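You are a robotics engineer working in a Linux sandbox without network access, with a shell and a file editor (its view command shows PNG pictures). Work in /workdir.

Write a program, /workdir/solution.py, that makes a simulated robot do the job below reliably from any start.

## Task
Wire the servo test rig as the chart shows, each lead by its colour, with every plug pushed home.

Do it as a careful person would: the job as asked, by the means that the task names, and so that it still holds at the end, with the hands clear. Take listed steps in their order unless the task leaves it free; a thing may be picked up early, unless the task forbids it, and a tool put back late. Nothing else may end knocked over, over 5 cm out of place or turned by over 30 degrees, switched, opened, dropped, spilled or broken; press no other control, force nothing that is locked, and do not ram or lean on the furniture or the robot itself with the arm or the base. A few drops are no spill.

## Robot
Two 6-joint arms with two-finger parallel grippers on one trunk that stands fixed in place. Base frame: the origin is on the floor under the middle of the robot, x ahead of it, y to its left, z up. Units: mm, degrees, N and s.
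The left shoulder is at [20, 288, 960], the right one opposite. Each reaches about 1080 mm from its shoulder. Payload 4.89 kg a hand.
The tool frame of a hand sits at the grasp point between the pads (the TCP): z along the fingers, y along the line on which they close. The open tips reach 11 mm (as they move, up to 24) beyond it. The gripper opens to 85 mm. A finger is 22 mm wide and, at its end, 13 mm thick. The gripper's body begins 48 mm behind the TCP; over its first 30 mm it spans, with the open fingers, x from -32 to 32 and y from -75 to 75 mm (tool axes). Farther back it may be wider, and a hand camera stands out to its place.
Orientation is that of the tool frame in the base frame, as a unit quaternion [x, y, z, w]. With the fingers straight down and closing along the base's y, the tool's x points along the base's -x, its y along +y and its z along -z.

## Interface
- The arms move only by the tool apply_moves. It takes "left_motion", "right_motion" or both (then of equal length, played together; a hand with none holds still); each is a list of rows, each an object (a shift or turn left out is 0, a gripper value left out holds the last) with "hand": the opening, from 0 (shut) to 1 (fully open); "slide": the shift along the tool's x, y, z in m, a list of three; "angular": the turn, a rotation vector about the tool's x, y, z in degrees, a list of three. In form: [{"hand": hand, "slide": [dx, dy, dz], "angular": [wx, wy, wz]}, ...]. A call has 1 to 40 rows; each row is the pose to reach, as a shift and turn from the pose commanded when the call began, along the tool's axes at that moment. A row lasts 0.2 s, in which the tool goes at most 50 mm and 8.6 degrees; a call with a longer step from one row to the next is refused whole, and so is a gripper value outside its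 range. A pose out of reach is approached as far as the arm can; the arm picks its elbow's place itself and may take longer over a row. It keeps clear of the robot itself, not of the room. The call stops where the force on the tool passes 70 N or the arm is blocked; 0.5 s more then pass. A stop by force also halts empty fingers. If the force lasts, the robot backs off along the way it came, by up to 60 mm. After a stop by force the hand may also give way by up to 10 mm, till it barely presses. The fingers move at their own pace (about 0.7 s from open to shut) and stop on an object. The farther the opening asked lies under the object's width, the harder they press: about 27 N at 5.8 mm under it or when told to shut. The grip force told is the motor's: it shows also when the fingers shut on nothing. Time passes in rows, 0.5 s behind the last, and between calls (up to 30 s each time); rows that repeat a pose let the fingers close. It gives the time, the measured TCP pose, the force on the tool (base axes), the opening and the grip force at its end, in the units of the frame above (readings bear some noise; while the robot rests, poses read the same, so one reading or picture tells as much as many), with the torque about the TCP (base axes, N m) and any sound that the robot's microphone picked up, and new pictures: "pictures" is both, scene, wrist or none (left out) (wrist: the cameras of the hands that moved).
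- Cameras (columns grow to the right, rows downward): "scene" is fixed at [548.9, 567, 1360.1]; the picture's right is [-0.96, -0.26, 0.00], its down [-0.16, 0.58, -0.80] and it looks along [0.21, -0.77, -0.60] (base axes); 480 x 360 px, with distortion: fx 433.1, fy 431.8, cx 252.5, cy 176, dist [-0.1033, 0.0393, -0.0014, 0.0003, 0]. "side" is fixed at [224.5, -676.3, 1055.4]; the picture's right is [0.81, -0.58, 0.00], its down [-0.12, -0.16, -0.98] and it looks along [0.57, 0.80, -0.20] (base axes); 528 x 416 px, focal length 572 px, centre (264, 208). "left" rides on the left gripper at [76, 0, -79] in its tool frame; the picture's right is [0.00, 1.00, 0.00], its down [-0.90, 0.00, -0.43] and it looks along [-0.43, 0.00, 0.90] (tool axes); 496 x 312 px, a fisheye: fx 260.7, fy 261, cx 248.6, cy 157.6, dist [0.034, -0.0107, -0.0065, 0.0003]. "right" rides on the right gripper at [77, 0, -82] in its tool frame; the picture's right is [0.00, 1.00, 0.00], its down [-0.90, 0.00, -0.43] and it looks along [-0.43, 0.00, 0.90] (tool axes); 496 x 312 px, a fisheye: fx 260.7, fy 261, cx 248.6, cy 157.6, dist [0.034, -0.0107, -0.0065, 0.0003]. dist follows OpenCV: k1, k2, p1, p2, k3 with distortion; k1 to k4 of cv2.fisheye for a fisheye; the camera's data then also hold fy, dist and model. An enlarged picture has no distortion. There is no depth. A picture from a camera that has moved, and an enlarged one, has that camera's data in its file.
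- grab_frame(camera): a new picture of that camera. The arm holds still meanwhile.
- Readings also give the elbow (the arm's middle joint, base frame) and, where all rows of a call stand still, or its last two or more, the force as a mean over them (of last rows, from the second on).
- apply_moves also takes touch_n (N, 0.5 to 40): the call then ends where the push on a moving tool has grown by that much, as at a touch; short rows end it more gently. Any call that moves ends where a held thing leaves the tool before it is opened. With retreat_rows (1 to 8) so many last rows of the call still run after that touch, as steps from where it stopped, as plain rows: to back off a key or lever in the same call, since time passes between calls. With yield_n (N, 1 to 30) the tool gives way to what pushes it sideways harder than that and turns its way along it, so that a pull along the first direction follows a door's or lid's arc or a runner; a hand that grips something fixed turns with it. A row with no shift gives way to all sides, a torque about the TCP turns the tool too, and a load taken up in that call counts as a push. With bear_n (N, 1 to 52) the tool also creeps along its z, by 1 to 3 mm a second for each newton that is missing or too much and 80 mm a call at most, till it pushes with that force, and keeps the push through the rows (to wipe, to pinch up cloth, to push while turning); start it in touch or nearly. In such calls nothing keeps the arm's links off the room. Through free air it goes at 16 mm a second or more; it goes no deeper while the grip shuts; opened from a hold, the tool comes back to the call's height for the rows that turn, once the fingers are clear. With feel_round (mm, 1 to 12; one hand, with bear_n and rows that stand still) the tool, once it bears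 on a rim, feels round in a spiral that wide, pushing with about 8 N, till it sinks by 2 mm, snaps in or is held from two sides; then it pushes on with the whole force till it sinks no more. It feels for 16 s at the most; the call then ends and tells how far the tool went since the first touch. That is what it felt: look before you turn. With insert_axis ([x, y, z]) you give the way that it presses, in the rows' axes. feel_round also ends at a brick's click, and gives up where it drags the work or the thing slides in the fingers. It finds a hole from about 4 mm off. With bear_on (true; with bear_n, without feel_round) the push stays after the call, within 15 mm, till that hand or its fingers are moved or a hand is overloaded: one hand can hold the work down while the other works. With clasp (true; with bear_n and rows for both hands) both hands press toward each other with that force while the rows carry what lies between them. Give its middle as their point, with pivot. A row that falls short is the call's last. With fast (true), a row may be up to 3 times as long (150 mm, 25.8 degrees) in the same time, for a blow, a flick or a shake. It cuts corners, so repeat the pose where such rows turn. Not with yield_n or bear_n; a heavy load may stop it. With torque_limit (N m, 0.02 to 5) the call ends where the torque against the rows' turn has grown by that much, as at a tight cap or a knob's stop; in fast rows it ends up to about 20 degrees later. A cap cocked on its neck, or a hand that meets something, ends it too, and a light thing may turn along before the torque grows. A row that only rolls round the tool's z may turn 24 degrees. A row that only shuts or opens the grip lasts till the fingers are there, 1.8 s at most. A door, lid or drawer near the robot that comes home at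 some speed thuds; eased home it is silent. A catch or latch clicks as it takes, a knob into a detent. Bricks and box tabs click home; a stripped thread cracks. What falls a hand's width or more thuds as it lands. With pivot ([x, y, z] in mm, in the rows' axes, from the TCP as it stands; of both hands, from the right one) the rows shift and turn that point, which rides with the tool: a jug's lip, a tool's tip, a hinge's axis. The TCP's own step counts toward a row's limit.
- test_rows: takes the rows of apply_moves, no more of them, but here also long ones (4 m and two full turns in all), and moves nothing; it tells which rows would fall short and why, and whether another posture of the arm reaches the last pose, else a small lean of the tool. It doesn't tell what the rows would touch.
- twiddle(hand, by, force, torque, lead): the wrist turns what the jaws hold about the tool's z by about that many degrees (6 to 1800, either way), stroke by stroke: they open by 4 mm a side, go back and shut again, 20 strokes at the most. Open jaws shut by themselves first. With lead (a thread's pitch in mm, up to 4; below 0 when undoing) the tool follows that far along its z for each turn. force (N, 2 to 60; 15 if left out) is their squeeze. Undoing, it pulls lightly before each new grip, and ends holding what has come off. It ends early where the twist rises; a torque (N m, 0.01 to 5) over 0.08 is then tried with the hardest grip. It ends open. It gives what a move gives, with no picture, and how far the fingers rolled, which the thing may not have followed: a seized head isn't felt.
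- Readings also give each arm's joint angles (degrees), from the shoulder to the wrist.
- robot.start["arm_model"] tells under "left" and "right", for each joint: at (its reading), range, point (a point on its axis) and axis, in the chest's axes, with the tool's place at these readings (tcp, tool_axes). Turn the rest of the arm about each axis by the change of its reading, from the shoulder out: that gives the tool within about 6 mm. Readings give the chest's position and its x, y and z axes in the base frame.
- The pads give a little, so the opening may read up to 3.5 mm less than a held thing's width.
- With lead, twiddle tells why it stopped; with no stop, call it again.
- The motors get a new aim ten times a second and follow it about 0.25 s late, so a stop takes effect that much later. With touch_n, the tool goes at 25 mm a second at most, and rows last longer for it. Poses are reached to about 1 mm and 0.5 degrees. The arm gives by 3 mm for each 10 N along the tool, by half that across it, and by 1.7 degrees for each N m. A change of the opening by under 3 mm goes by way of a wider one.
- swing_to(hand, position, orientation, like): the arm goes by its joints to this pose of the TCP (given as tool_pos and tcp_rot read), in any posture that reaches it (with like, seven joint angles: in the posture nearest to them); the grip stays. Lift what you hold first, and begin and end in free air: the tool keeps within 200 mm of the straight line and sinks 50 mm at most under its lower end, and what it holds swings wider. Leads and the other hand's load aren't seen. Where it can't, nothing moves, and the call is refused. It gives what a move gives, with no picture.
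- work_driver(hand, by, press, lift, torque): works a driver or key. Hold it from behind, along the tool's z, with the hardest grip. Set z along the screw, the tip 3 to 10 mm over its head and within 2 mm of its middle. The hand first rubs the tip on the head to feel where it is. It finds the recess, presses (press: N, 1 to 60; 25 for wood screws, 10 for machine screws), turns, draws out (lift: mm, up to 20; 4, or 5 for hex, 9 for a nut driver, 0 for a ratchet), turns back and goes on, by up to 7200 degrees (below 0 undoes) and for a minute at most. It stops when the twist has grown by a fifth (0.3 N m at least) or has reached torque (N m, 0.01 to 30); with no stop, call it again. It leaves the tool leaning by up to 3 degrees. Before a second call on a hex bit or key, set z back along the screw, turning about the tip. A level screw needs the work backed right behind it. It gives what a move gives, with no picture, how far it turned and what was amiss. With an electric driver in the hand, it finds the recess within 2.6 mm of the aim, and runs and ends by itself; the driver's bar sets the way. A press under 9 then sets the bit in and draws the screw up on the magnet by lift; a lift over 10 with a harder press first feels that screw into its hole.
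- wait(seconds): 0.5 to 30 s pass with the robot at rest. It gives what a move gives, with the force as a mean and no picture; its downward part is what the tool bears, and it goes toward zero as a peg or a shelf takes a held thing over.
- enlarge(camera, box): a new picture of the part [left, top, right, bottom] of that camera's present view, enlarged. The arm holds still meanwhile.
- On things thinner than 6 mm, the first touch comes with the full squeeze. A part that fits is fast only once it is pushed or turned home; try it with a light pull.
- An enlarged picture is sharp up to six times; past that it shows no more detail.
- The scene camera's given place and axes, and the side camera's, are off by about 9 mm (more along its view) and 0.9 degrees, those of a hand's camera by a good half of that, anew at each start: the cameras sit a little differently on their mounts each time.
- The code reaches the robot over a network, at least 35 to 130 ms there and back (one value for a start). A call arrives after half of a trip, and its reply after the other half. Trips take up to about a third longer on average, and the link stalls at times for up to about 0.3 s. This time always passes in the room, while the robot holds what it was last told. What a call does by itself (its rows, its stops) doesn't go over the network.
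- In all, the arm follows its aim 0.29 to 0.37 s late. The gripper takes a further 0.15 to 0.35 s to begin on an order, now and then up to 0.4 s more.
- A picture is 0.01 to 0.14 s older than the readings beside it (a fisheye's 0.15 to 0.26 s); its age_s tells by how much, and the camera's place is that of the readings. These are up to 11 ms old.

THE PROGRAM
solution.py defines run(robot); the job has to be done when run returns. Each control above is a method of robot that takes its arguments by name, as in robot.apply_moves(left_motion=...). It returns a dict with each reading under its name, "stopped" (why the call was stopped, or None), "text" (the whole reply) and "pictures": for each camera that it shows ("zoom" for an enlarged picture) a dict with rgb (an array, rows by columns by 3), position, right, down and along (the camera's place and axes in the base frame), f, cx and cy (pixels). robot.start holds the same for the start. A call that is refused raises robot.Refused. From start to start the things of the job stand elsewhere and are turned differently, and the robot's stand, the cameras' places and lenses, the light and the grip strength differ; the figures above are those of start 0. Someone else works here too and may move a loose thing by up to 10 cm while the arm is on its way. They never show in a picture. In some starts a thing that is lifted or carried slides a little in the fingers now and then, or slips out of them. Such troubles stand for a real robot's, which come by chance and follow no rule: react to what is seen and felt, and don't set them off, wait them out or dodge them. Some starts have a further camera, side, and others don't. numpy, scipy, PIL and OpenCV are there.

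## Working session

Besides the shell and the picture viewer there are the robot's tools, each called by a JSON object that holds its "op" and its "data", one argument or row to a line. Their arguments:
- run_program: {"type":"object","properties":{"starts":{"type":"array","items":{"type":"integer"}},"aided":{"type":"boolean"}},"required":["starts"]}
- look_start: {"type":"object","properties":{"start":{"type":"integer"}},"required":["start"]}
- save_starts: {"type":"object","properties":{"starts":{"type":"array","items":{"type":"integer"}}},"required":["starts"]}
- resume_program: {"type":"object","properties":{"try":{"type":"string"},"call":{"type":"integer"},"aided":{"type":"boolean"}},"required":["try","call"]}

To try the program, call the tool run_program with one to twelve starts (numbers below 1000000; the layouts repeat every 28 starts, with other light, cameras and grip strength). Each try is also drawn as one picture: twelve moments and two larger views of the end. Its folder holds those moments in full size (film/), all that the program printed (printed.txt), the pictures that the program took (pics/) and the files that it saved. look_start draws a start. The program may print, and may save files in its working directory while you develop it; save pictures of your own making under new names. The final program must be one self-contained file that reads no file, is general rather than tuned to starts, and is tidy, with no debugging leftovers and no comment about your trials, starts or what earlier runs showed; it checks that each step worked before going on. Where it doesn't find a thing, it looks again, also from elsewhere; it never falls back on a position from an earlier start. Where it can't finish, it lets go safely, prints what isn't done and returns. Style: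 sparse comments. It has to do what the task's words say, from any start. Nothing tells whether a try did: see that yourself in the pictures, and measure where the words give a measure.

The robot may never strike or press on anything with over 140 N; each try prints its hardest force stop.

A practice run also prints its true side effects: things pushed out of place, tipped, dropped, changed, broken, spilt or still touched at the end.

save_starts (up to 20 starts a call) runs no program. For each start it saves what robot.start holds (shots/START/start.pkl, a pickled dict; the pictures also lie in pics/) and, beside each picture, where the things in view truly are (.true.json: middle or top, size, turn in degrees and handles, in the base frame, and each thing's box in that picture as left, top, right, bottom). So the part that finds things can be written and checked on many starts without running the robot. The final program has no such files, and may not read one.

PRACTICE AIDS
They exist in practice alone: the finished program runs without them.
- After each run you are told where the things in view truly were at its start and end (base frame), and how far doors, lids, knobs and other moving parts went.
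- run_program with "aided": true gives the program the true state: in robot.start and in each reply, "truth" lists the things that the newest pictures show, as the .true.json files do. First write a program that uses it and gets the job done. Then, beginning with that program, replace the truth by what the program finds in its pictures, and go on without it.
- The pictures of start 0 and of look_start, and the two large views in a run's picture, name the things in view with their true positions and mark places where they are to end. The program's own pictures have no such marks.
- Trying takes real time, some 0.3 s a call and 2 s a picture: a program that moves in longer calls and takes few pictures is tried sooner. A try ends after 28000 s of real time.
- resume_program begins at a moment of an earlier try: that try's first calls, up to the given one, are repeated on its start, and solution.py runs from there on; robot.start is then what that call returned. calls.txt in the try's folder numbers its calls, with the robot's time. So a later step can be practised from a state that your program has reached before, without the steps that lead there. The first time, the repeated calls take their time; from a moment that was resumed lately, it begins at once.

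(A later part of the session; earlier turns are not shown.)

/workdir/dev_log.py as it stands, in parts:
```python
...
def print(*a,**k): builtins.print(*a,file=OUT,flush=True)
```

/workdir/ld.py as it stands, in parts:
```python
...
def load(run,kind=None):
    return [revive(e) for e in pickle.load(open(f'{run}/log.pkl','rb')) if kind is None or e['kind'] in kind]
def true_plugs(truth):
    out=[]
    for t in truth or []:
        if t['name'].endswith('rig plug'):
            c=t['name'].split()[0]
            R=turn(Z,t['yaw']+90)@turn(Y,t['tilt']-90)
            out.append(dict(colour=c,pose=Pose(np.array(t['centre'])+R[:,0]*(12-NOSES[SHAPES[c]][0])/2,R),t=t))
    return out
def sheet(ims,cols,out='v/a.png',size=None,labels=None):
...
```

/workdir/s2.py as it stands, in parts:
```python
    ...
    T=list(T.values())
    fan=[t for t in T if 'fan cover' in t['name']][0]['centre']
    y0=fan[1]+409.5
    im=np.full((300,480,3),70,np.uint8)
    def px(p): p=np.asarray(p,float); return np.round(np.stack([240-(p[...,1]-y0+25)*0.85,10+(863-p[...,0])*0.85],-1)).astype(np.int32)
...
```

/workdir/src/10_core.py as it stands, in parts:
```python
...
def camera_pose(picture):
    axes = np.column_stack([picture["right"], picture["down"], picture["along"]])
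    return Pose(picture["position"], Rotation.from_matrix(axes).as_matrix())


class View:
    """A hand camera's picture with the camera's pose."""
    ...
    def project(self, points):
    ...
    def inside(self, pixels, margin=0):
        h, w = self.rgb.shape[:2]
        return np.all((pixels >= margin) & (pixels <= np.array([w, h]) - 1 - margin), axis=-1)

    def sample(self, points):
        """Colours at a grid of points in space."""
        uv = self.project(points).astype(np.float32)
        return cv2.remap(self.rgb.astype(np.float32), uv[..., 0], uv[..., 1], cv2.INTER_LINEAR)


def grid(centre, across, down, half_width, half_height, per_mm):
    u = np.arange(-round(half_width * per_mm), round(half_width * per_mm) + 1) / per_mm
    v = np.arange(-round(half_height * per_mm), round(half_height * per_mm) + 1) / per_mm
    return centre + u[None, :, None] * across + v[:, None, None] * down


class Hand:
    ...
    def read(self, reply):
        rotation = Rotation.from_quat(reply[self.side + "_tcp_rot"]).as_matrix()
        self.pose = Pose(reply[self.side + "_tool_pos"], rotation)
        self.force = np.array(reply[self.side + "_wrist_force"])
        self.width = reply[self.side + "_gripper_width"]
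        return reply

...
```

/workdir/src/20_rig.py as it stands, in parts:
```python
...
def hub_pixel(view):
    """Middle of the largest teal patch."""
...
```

View /workdir/v/a.png

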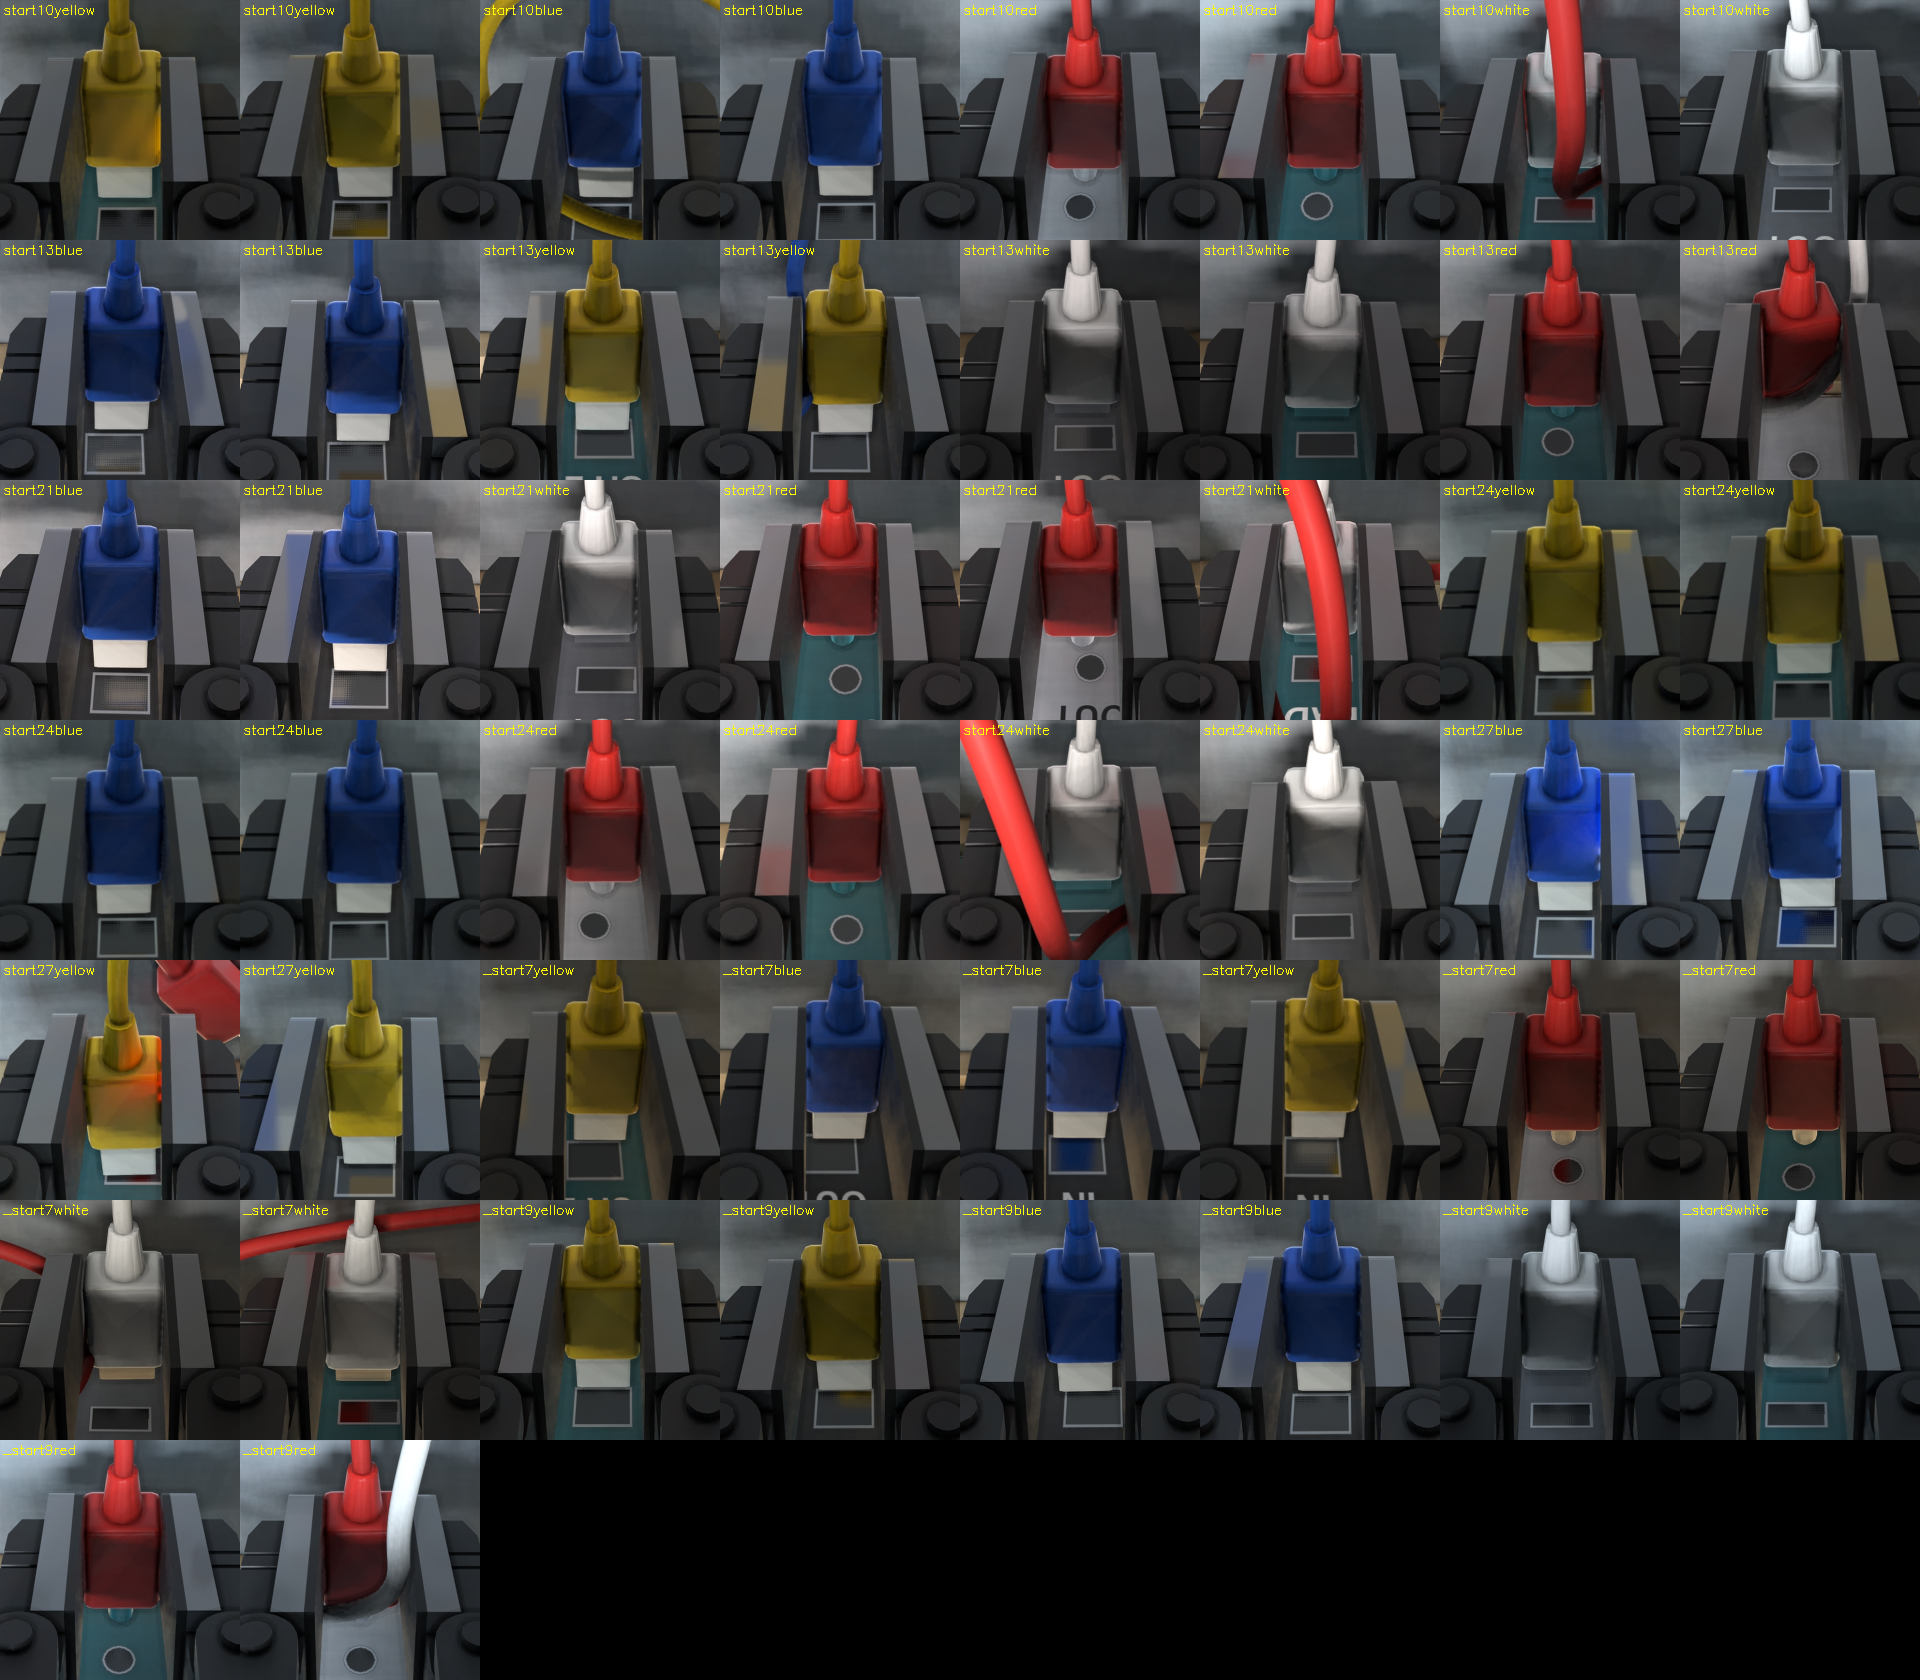

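```bash
cd /workdir && python3 - <<'E'
import re
s=open('s2.py').read()
s=s.replace("""    fan=[t for t in T if 'fan cover' in t['name']][0]['centre']
    y0=fan[1]+409.5
""","""    st=pickle.load(open(f'shots/{s}/start.pkl','rb')); pic=st['pictures']['scene']; v=View(pic,camera_pose(pic))
    hp=hub_pixel(v)
    if hp is None:
        hsv=cv2.cvtColor(v.rgb,cv2.COLOR_RGB2HSV);m=cv2.inRange(hsv,(78,90,35),(99,255,255));m[:,300:]=0;hp=np.median(np.argwhere(m),axis=0)[::-1]
    d=v.ray(hp); hit=v.pose.p+d*(785-v.pose.p[2])/d[2]
    y0=-30.5+50*np.round((hit[1]+30.5)/50); print(s,hit,y0)
""")
open('s2.py','w').write(s)
E
python3 s2.py
```

```text
0 [ 264.1 -939.4  785. ] -930.5
1 [1388.8 -247.9  785. ] -230.5
2 [1148.    65.7  785. ] 69.5
3 [1496.9 -303.5  785. ] -280.5
4 [1325.   219.8  785. ] 219.5
5 [1776.8  428.3  785. ] 419.5
6 [ 764.8 -558.9  785. ] -580.5
7 [1142.7  167.8  785. ] 169.5
8 [1133.9   47.3  785. ] 69.5
9 [1644.3  327.8  785. ] 319.5
10 [1202.2  186.8  785. ] 169.5
11 [1511.2 -293.7  785. ] -280.5
12 [1117.3   86.   785. ] 69.5
13 [1435.  177.  785.] 169.5
14 [1142.5  225.7  785. ] 219.5
15 [  361.7 -1510.7   785. ] -1530.5
16 [1182.5  -60.3  785. ] -80.5
17 [1489.4  373.3  785. ] 369.5
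18 [1172.3 -124.3  785. ] -130.5
19 [1154.3 -112.   785. ] -130.5
20 [1228.8  177.2  785. ] 169.5
21 [1173.6  266.2  785. ] 269.5
22 [1264.7 -143.   785. ] -130.5
23 [1275.4 -274.9  785. ] -280.5
24 [1378.2  412.3  785. ] 419.5
25 [1139.1  -14.4  785. ] -30.5
26 [1132.6    2.3  785. ] 19.5
27 [1249.1  220.9  785. ] 219.5
```

View /workdir/v/a.png

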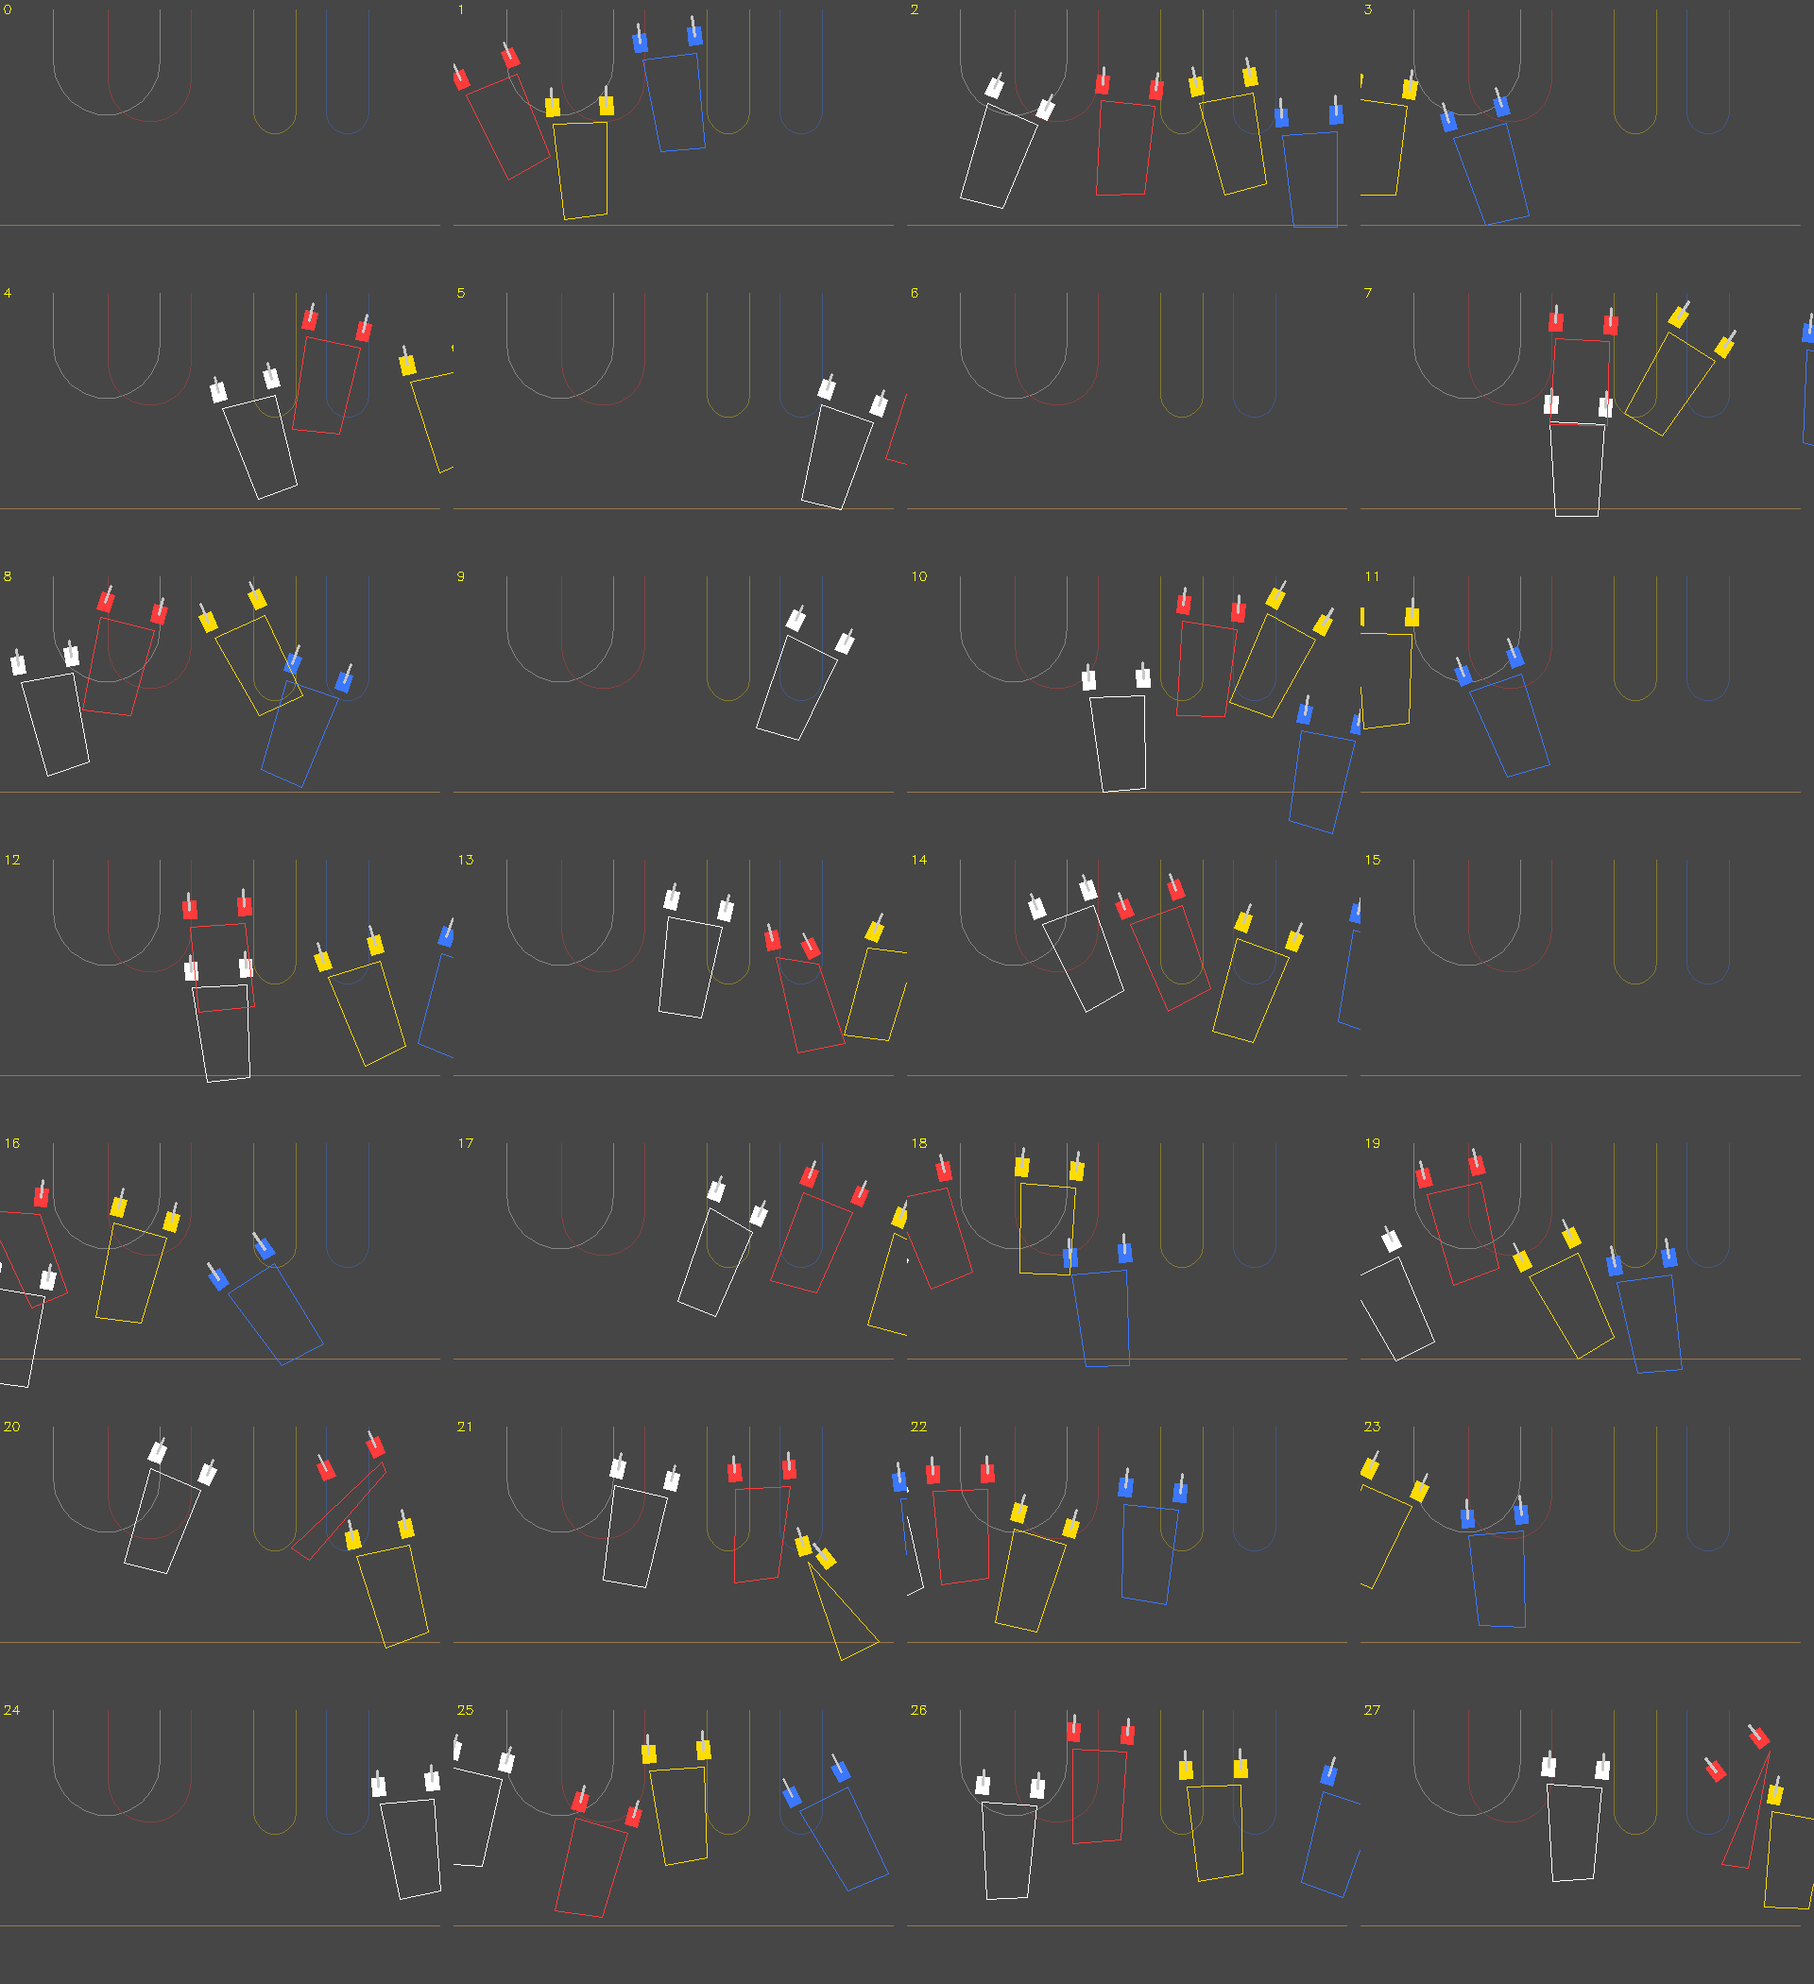

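```bash
cd /workdir && python3 - <<'E'
s=open('s2.py').read()
a=s.index("    hp=hub_pixel(v)"); b=s.index("    im=np.full")
s=s[:a]+"""    def teal(y):
        g=grid(np.array([890,y,790.]),X,Y,15,75,0.5); c=v.sample(g).astype(np.uint8)
        return cv2.inRange(cv2.cvtColor(c,cv2.COLOR_RGB2HSV),(78,70,35),(99,255,255)).mean()
    y0=max(-30.5+50*np.arange(4),key=teal); print(s,y0,end='; ')
"""+s[b:]
open('s2.py','w').write(s)
E
python3 s2.py
```

```text
0 -30.5; 1 -30.5; 2 19.5; 3 69.5; 4 69.5; 5 19.5; 6 19.5; 7 69.5; 8 119.5; 9 -30.5; 10 19.5; 11 19.5; 12 -30.5; 13 -30.5; 14 119.5; 15 119.5; 16 69.5; 17 69.5; 18 19.5; 19 -30.5; 20 -30.5; 21 119.5; 22 19.5; 23 -30.5; 24 19.5; 25 19.5; 26 -30.5; 27 19.5; 
```

View /workdir/v/a.png

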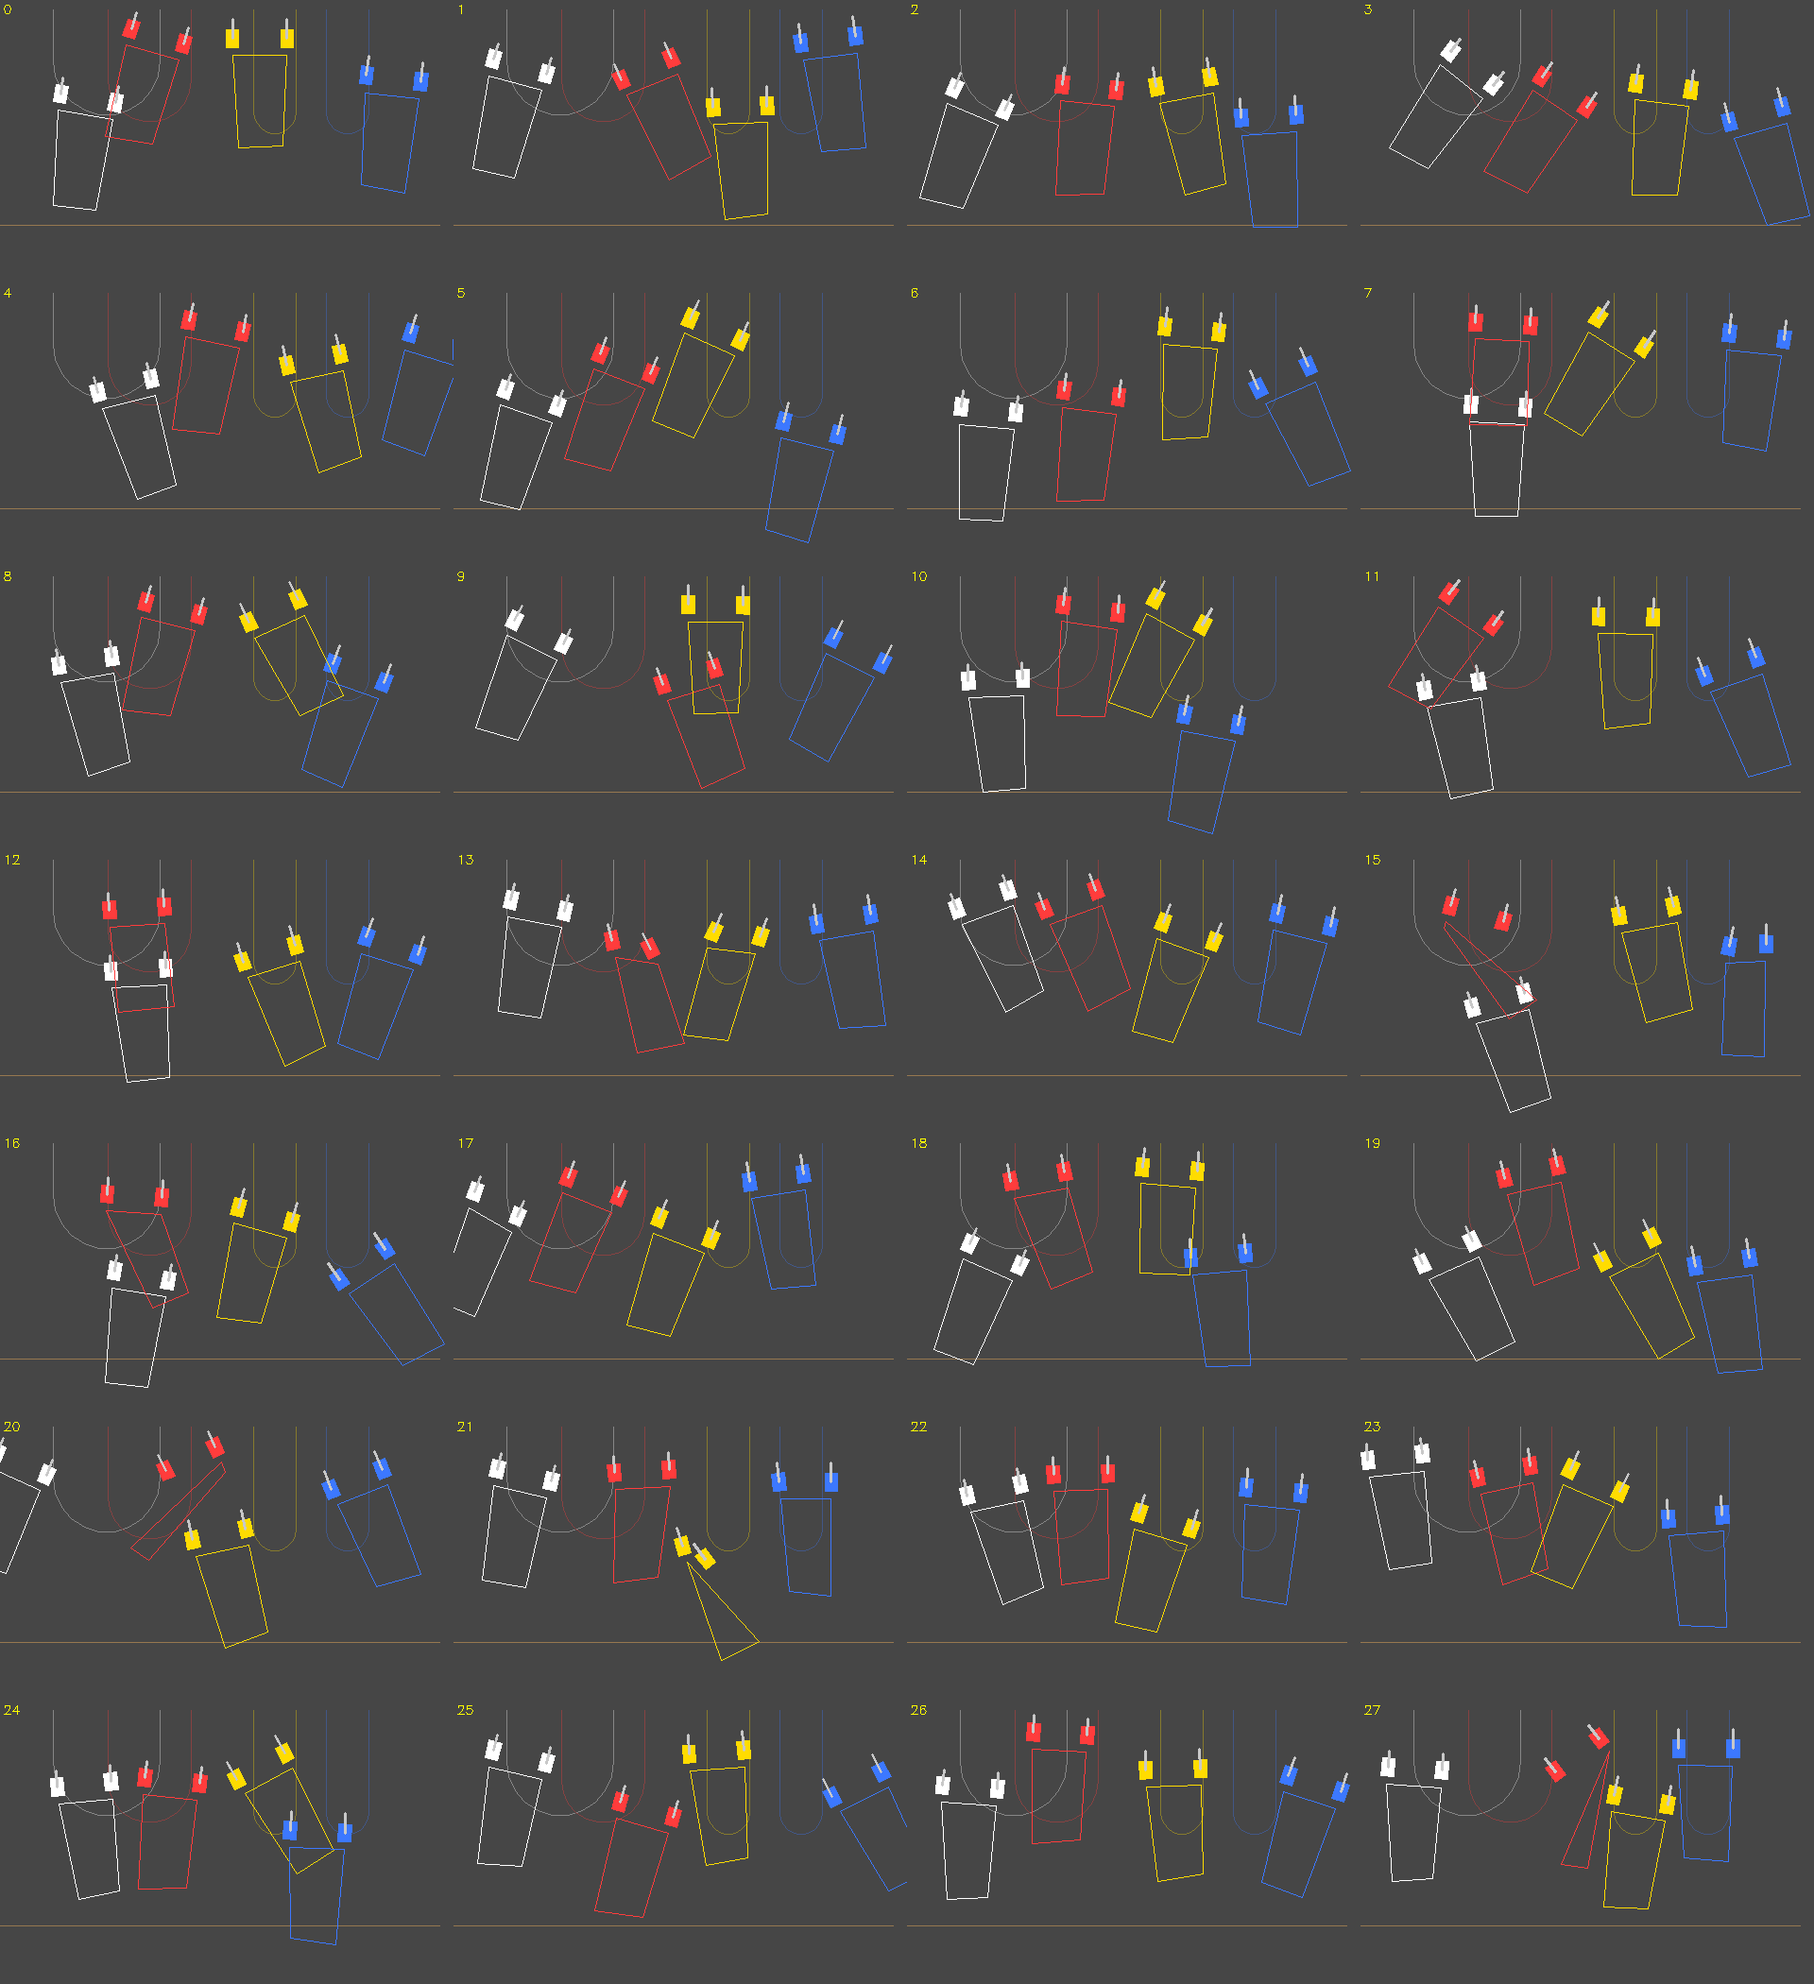

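```bash
cd /workdir && cat > s1.py <<'E'
from ld import *
ims=[];lab=[]
for r in sorted(glob.glob('runs/009_*'))[:6]:
    for e in load(r,['chart']): ims.append(e['view'].rgb);lab.append(r[-7:]); print(e['view'].rgb.shape,e['view'].picture['f'],e['view'].pose.p,e['rig'].p)
sheet(ims,3,size=(620,620),labels=lab)
E
python3 s1.py
```

```text
(496, 496, 3) 420.2 [ 629.8   21.4 1053.6] [863.1  20.8 771.9]
(496, 496, 3) 416.2 [ 634.3  -32.6 1056.2] [863.3 -30.7 772.6]
(496, 496, 3) 417.6 [ 630.5  -29.8 1049.8] [863.3 -30.5 772.6]
(496, 496, 3) 417.9 [ 629.8  119.8 1051.7] [861.9 119.4 772.2]
(496, 496, 3) 416.2 [ 632.6   20.2 1057.6] [862.2  20.3 772.1]
(496, 496, 3) 420.5 [ 629.9   20.6 1051.5] [862.9  19.8 771.9]
```

View /workdir/v/a.png

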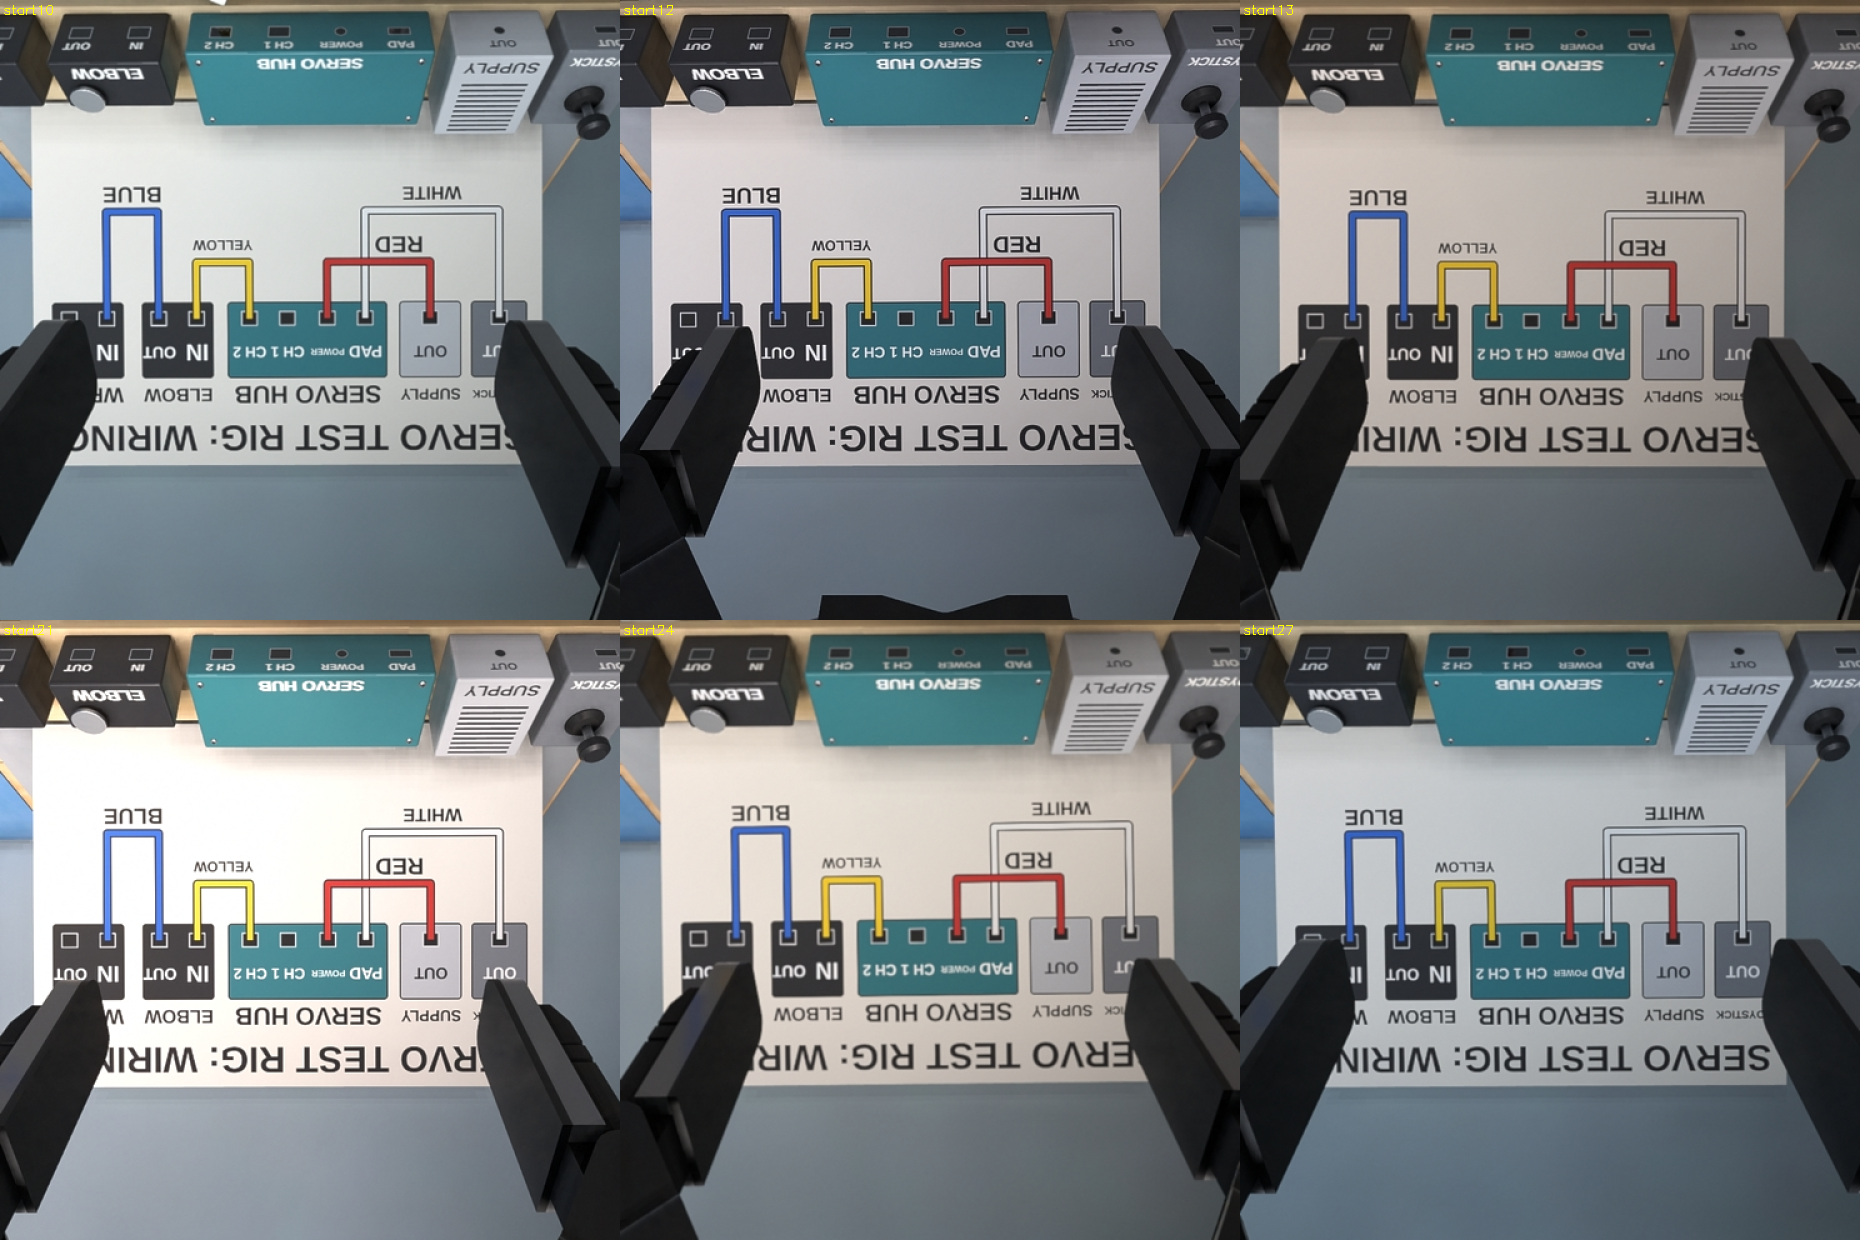

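```bash
cd /workdir && cat > s3.py <<'E'
from ld import *
import collections
S=collections.defaultdict(list)
for r in sorted(glob.glob('runs/009_*'))+['runs/008_start0','runs/008_start15']:
    for e in load(r,['survey','hover']):
        v=e['view']; rig=e['rig']
        bench=v.sample(grid(rig([-130,0,-30]),X,Y,110,240,0.3)); ok=v.inside(v.project(grid(rig([-130,0,-30]),X,Y,110,240,0.3)))
        if ok.sum()<20: continue
        ref=np.median(bench[ok]/(bench[ok].sum(-1,keepdims=True)+1),axis=0)*3
        def add(k,pts):
            if v.inside(v.project(pts),2).all():
                c=np.median(v.sample(pts).reshape(-1,3),axis=0)/ref
                S[k,e['kind']].append([*np.log((c[[0,2]]+4)/(c[1]+4)),c.max()/np.median(bench[ok].mean(-1))])
        S['ref',e['kind']].append([*np.log(ref[[0,2]]/ref[1]),np.median(bench[ok].mean(-1))])
        for q in true_plugs(e['truth']):
            if q['pose'].p[2]<752: add(q['colour'],q['pose'](grid(6*Z,X,Y,6,4,1)))
        if e['kind']=='survey':
            add('mat',rig(grid(np.array([-150,-325,-29]),X,Y,20,5,1)))
            add('wood',rig(grid(np.array([-150,-288,-30]),X,Y,20,1,1)))
for k,a in sorted(S.items()):
    a=np.array(a); print(k,len(a),*[np.round(np.percentile(a[:,i],[1,10,50,90,99]),2).tolist() for i in range(3)])
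E
python3 s3.py
```

```text
('blue', 'hover') 34 [-0.68, -0.6, -0.48, -0.31, -0.21] [0.49, 0.56, 0.62, 0.66, 0.68] [0.61, 0.7, 0.97, 1.52, 1.66]
('blue', 'survey') 49 [-0.65, -0.62, -0.58, -0.35, -0.31] [0.49, 0.5, 0.63, 0.66, 0.66] [0.92, 1.02, 1.12, 1.33, 1.45]
('mat', 'survey') 45 [-0.35, -0.35, -0.34, -0.32, -0.32] [0.23, 0.23, 0.26, 0.27, 0.27] [0.9, 0.92, 0.97, 1.1, 1.15]
('red', 'hover') 34 [1.05, 1.15, 1.2, 1.26, 1.3] [-0.15, -0.11, -0.09, -0.07, -0.05] [0.69, 0.98, 1.47, 1.68, 1.89]
('red', 'survey') 118 [1.08, 1.12, 1.24, 1.27, 1.29] [-0.14, -0.11, -0.1, -0.08, -0.07] [0.93, 1.21, 1.46, 1.57, 1.62]
('ref', 'hover') 136 [-0.13, -0.11, -0.06, 0.01, 0.02] [-0.07, -0.01, 0.03, 0.07, 0.08] [48.6, 63.3, 100.37, 138.29, 155.09]
('ref', 'survey') 85 [-0.12, -0.09, -0.05, 0.0, 0.01] [-0.01, -0.01, 0.03, 0.06, 0.08] [124.51, 129.15, 148.46, 186.1, 200.72]
('white', 'hover') 32 [0.02, 0.02, 0.03, 0.08, 0.25] [-0.04, -0.04, -0.04, -0.03, -0.03] [0.73, 1.12, 1.56, 1.77, 1.84]
('white', 'survey') 59 [0.01, 0.03, 0.03, 0.07, 0.16] [-0.06, -0.04, -0.03, -0.02, 0.01] [0.66, 1.05, 1.35, 1.7, 1.8]
('wood', 'survey') 45 [0.18, 0.18, 0.19, 0.2, 0.2] [-0.29, -0.28, -0.28, -0.26, -0.24] [1.15, 1.16, 1.24, 1.47, 1.51]
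('yellow', 'hover') 40 [0.13, 0.19, 0.22, 0.24, 0.24] [-1.64, -1.55, -1.3, -1.18, -1.1] [0.85, 0.92, 1.43, 1.88, 1.96]
('yellow', 'survey') 54 [-0.0, -0.0, 0.21, 0.23, 0.23] [-1.5, -1.45, -1.21, -0.63, -0.54] [0.86, 0.99, 1.31, 1.62, 1.63]
```

```bash
cd /workdir && python3 - <<'E'
import pickle
s=pickle.load(open('shots/0/start.pkl','rb'))
print(s.keys())
import pprint; pprint.pprint(s['arm_model']['left'],width=200)
E
```

```text
dict_keys(['stopped', 'text', 'time', 'left_tool_pos', 'left_tcp_rot', 'left_wrist_force', 'left_torque', 'left_gripper_width', 'left_grasp_force', 'left_joint angles', 'left_elbow', 'right_tool_pos', 'right_tcp_rot', 'right_wrist_force', 'right_torque', 'right_gripper_width', 'right_grasp_force', 'right_joint angles', 'right_elbow', 'chest position', 'chest axes', 'pictures', 'arm_model'])
{'at': [16.91, 9.6, 0.0, 96.66, 106.28, 89.99, 16.9],
 'axis': [[0.0, 0.0, -1.0], [0.2908, 0.9568, 0.0], [0.0, 0.0, 0.0], [0.2908, 0.9568, 0.0], [-0.2908, -0.9568, 0.0], [0.9568, -0.2908, 0.0003], [-0.0002, 0.0003, 1.0]],
 'point': [[60.0, 420.0, 0.0], [19.9, 288.0, 0.0], [19.9, 288.0, 0.0], [125.8, 392.7, 419.0], [485.9, 283.2, 309.3], [448.9, 161.7, 309.3], [544.6, 132.6, 209.3]],
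 'range': [[-170.0, 170.0], [-95.0, 112.0], [0.0, 0.0], [2.0, 164.0], [-66.0, 273.0], [-170.0, 170.0], [-175.0, 175.0]],
 'slides': [False, False, False, False, False, False, False],
 'tcp': [544.6, 132.6, 67.3],
 'tool_axes': [[-1.0, 0.0002, -0.0002], [0.0002, 1.0, -0.0003], [0.0002, -0.0003, -1.0]]}
```

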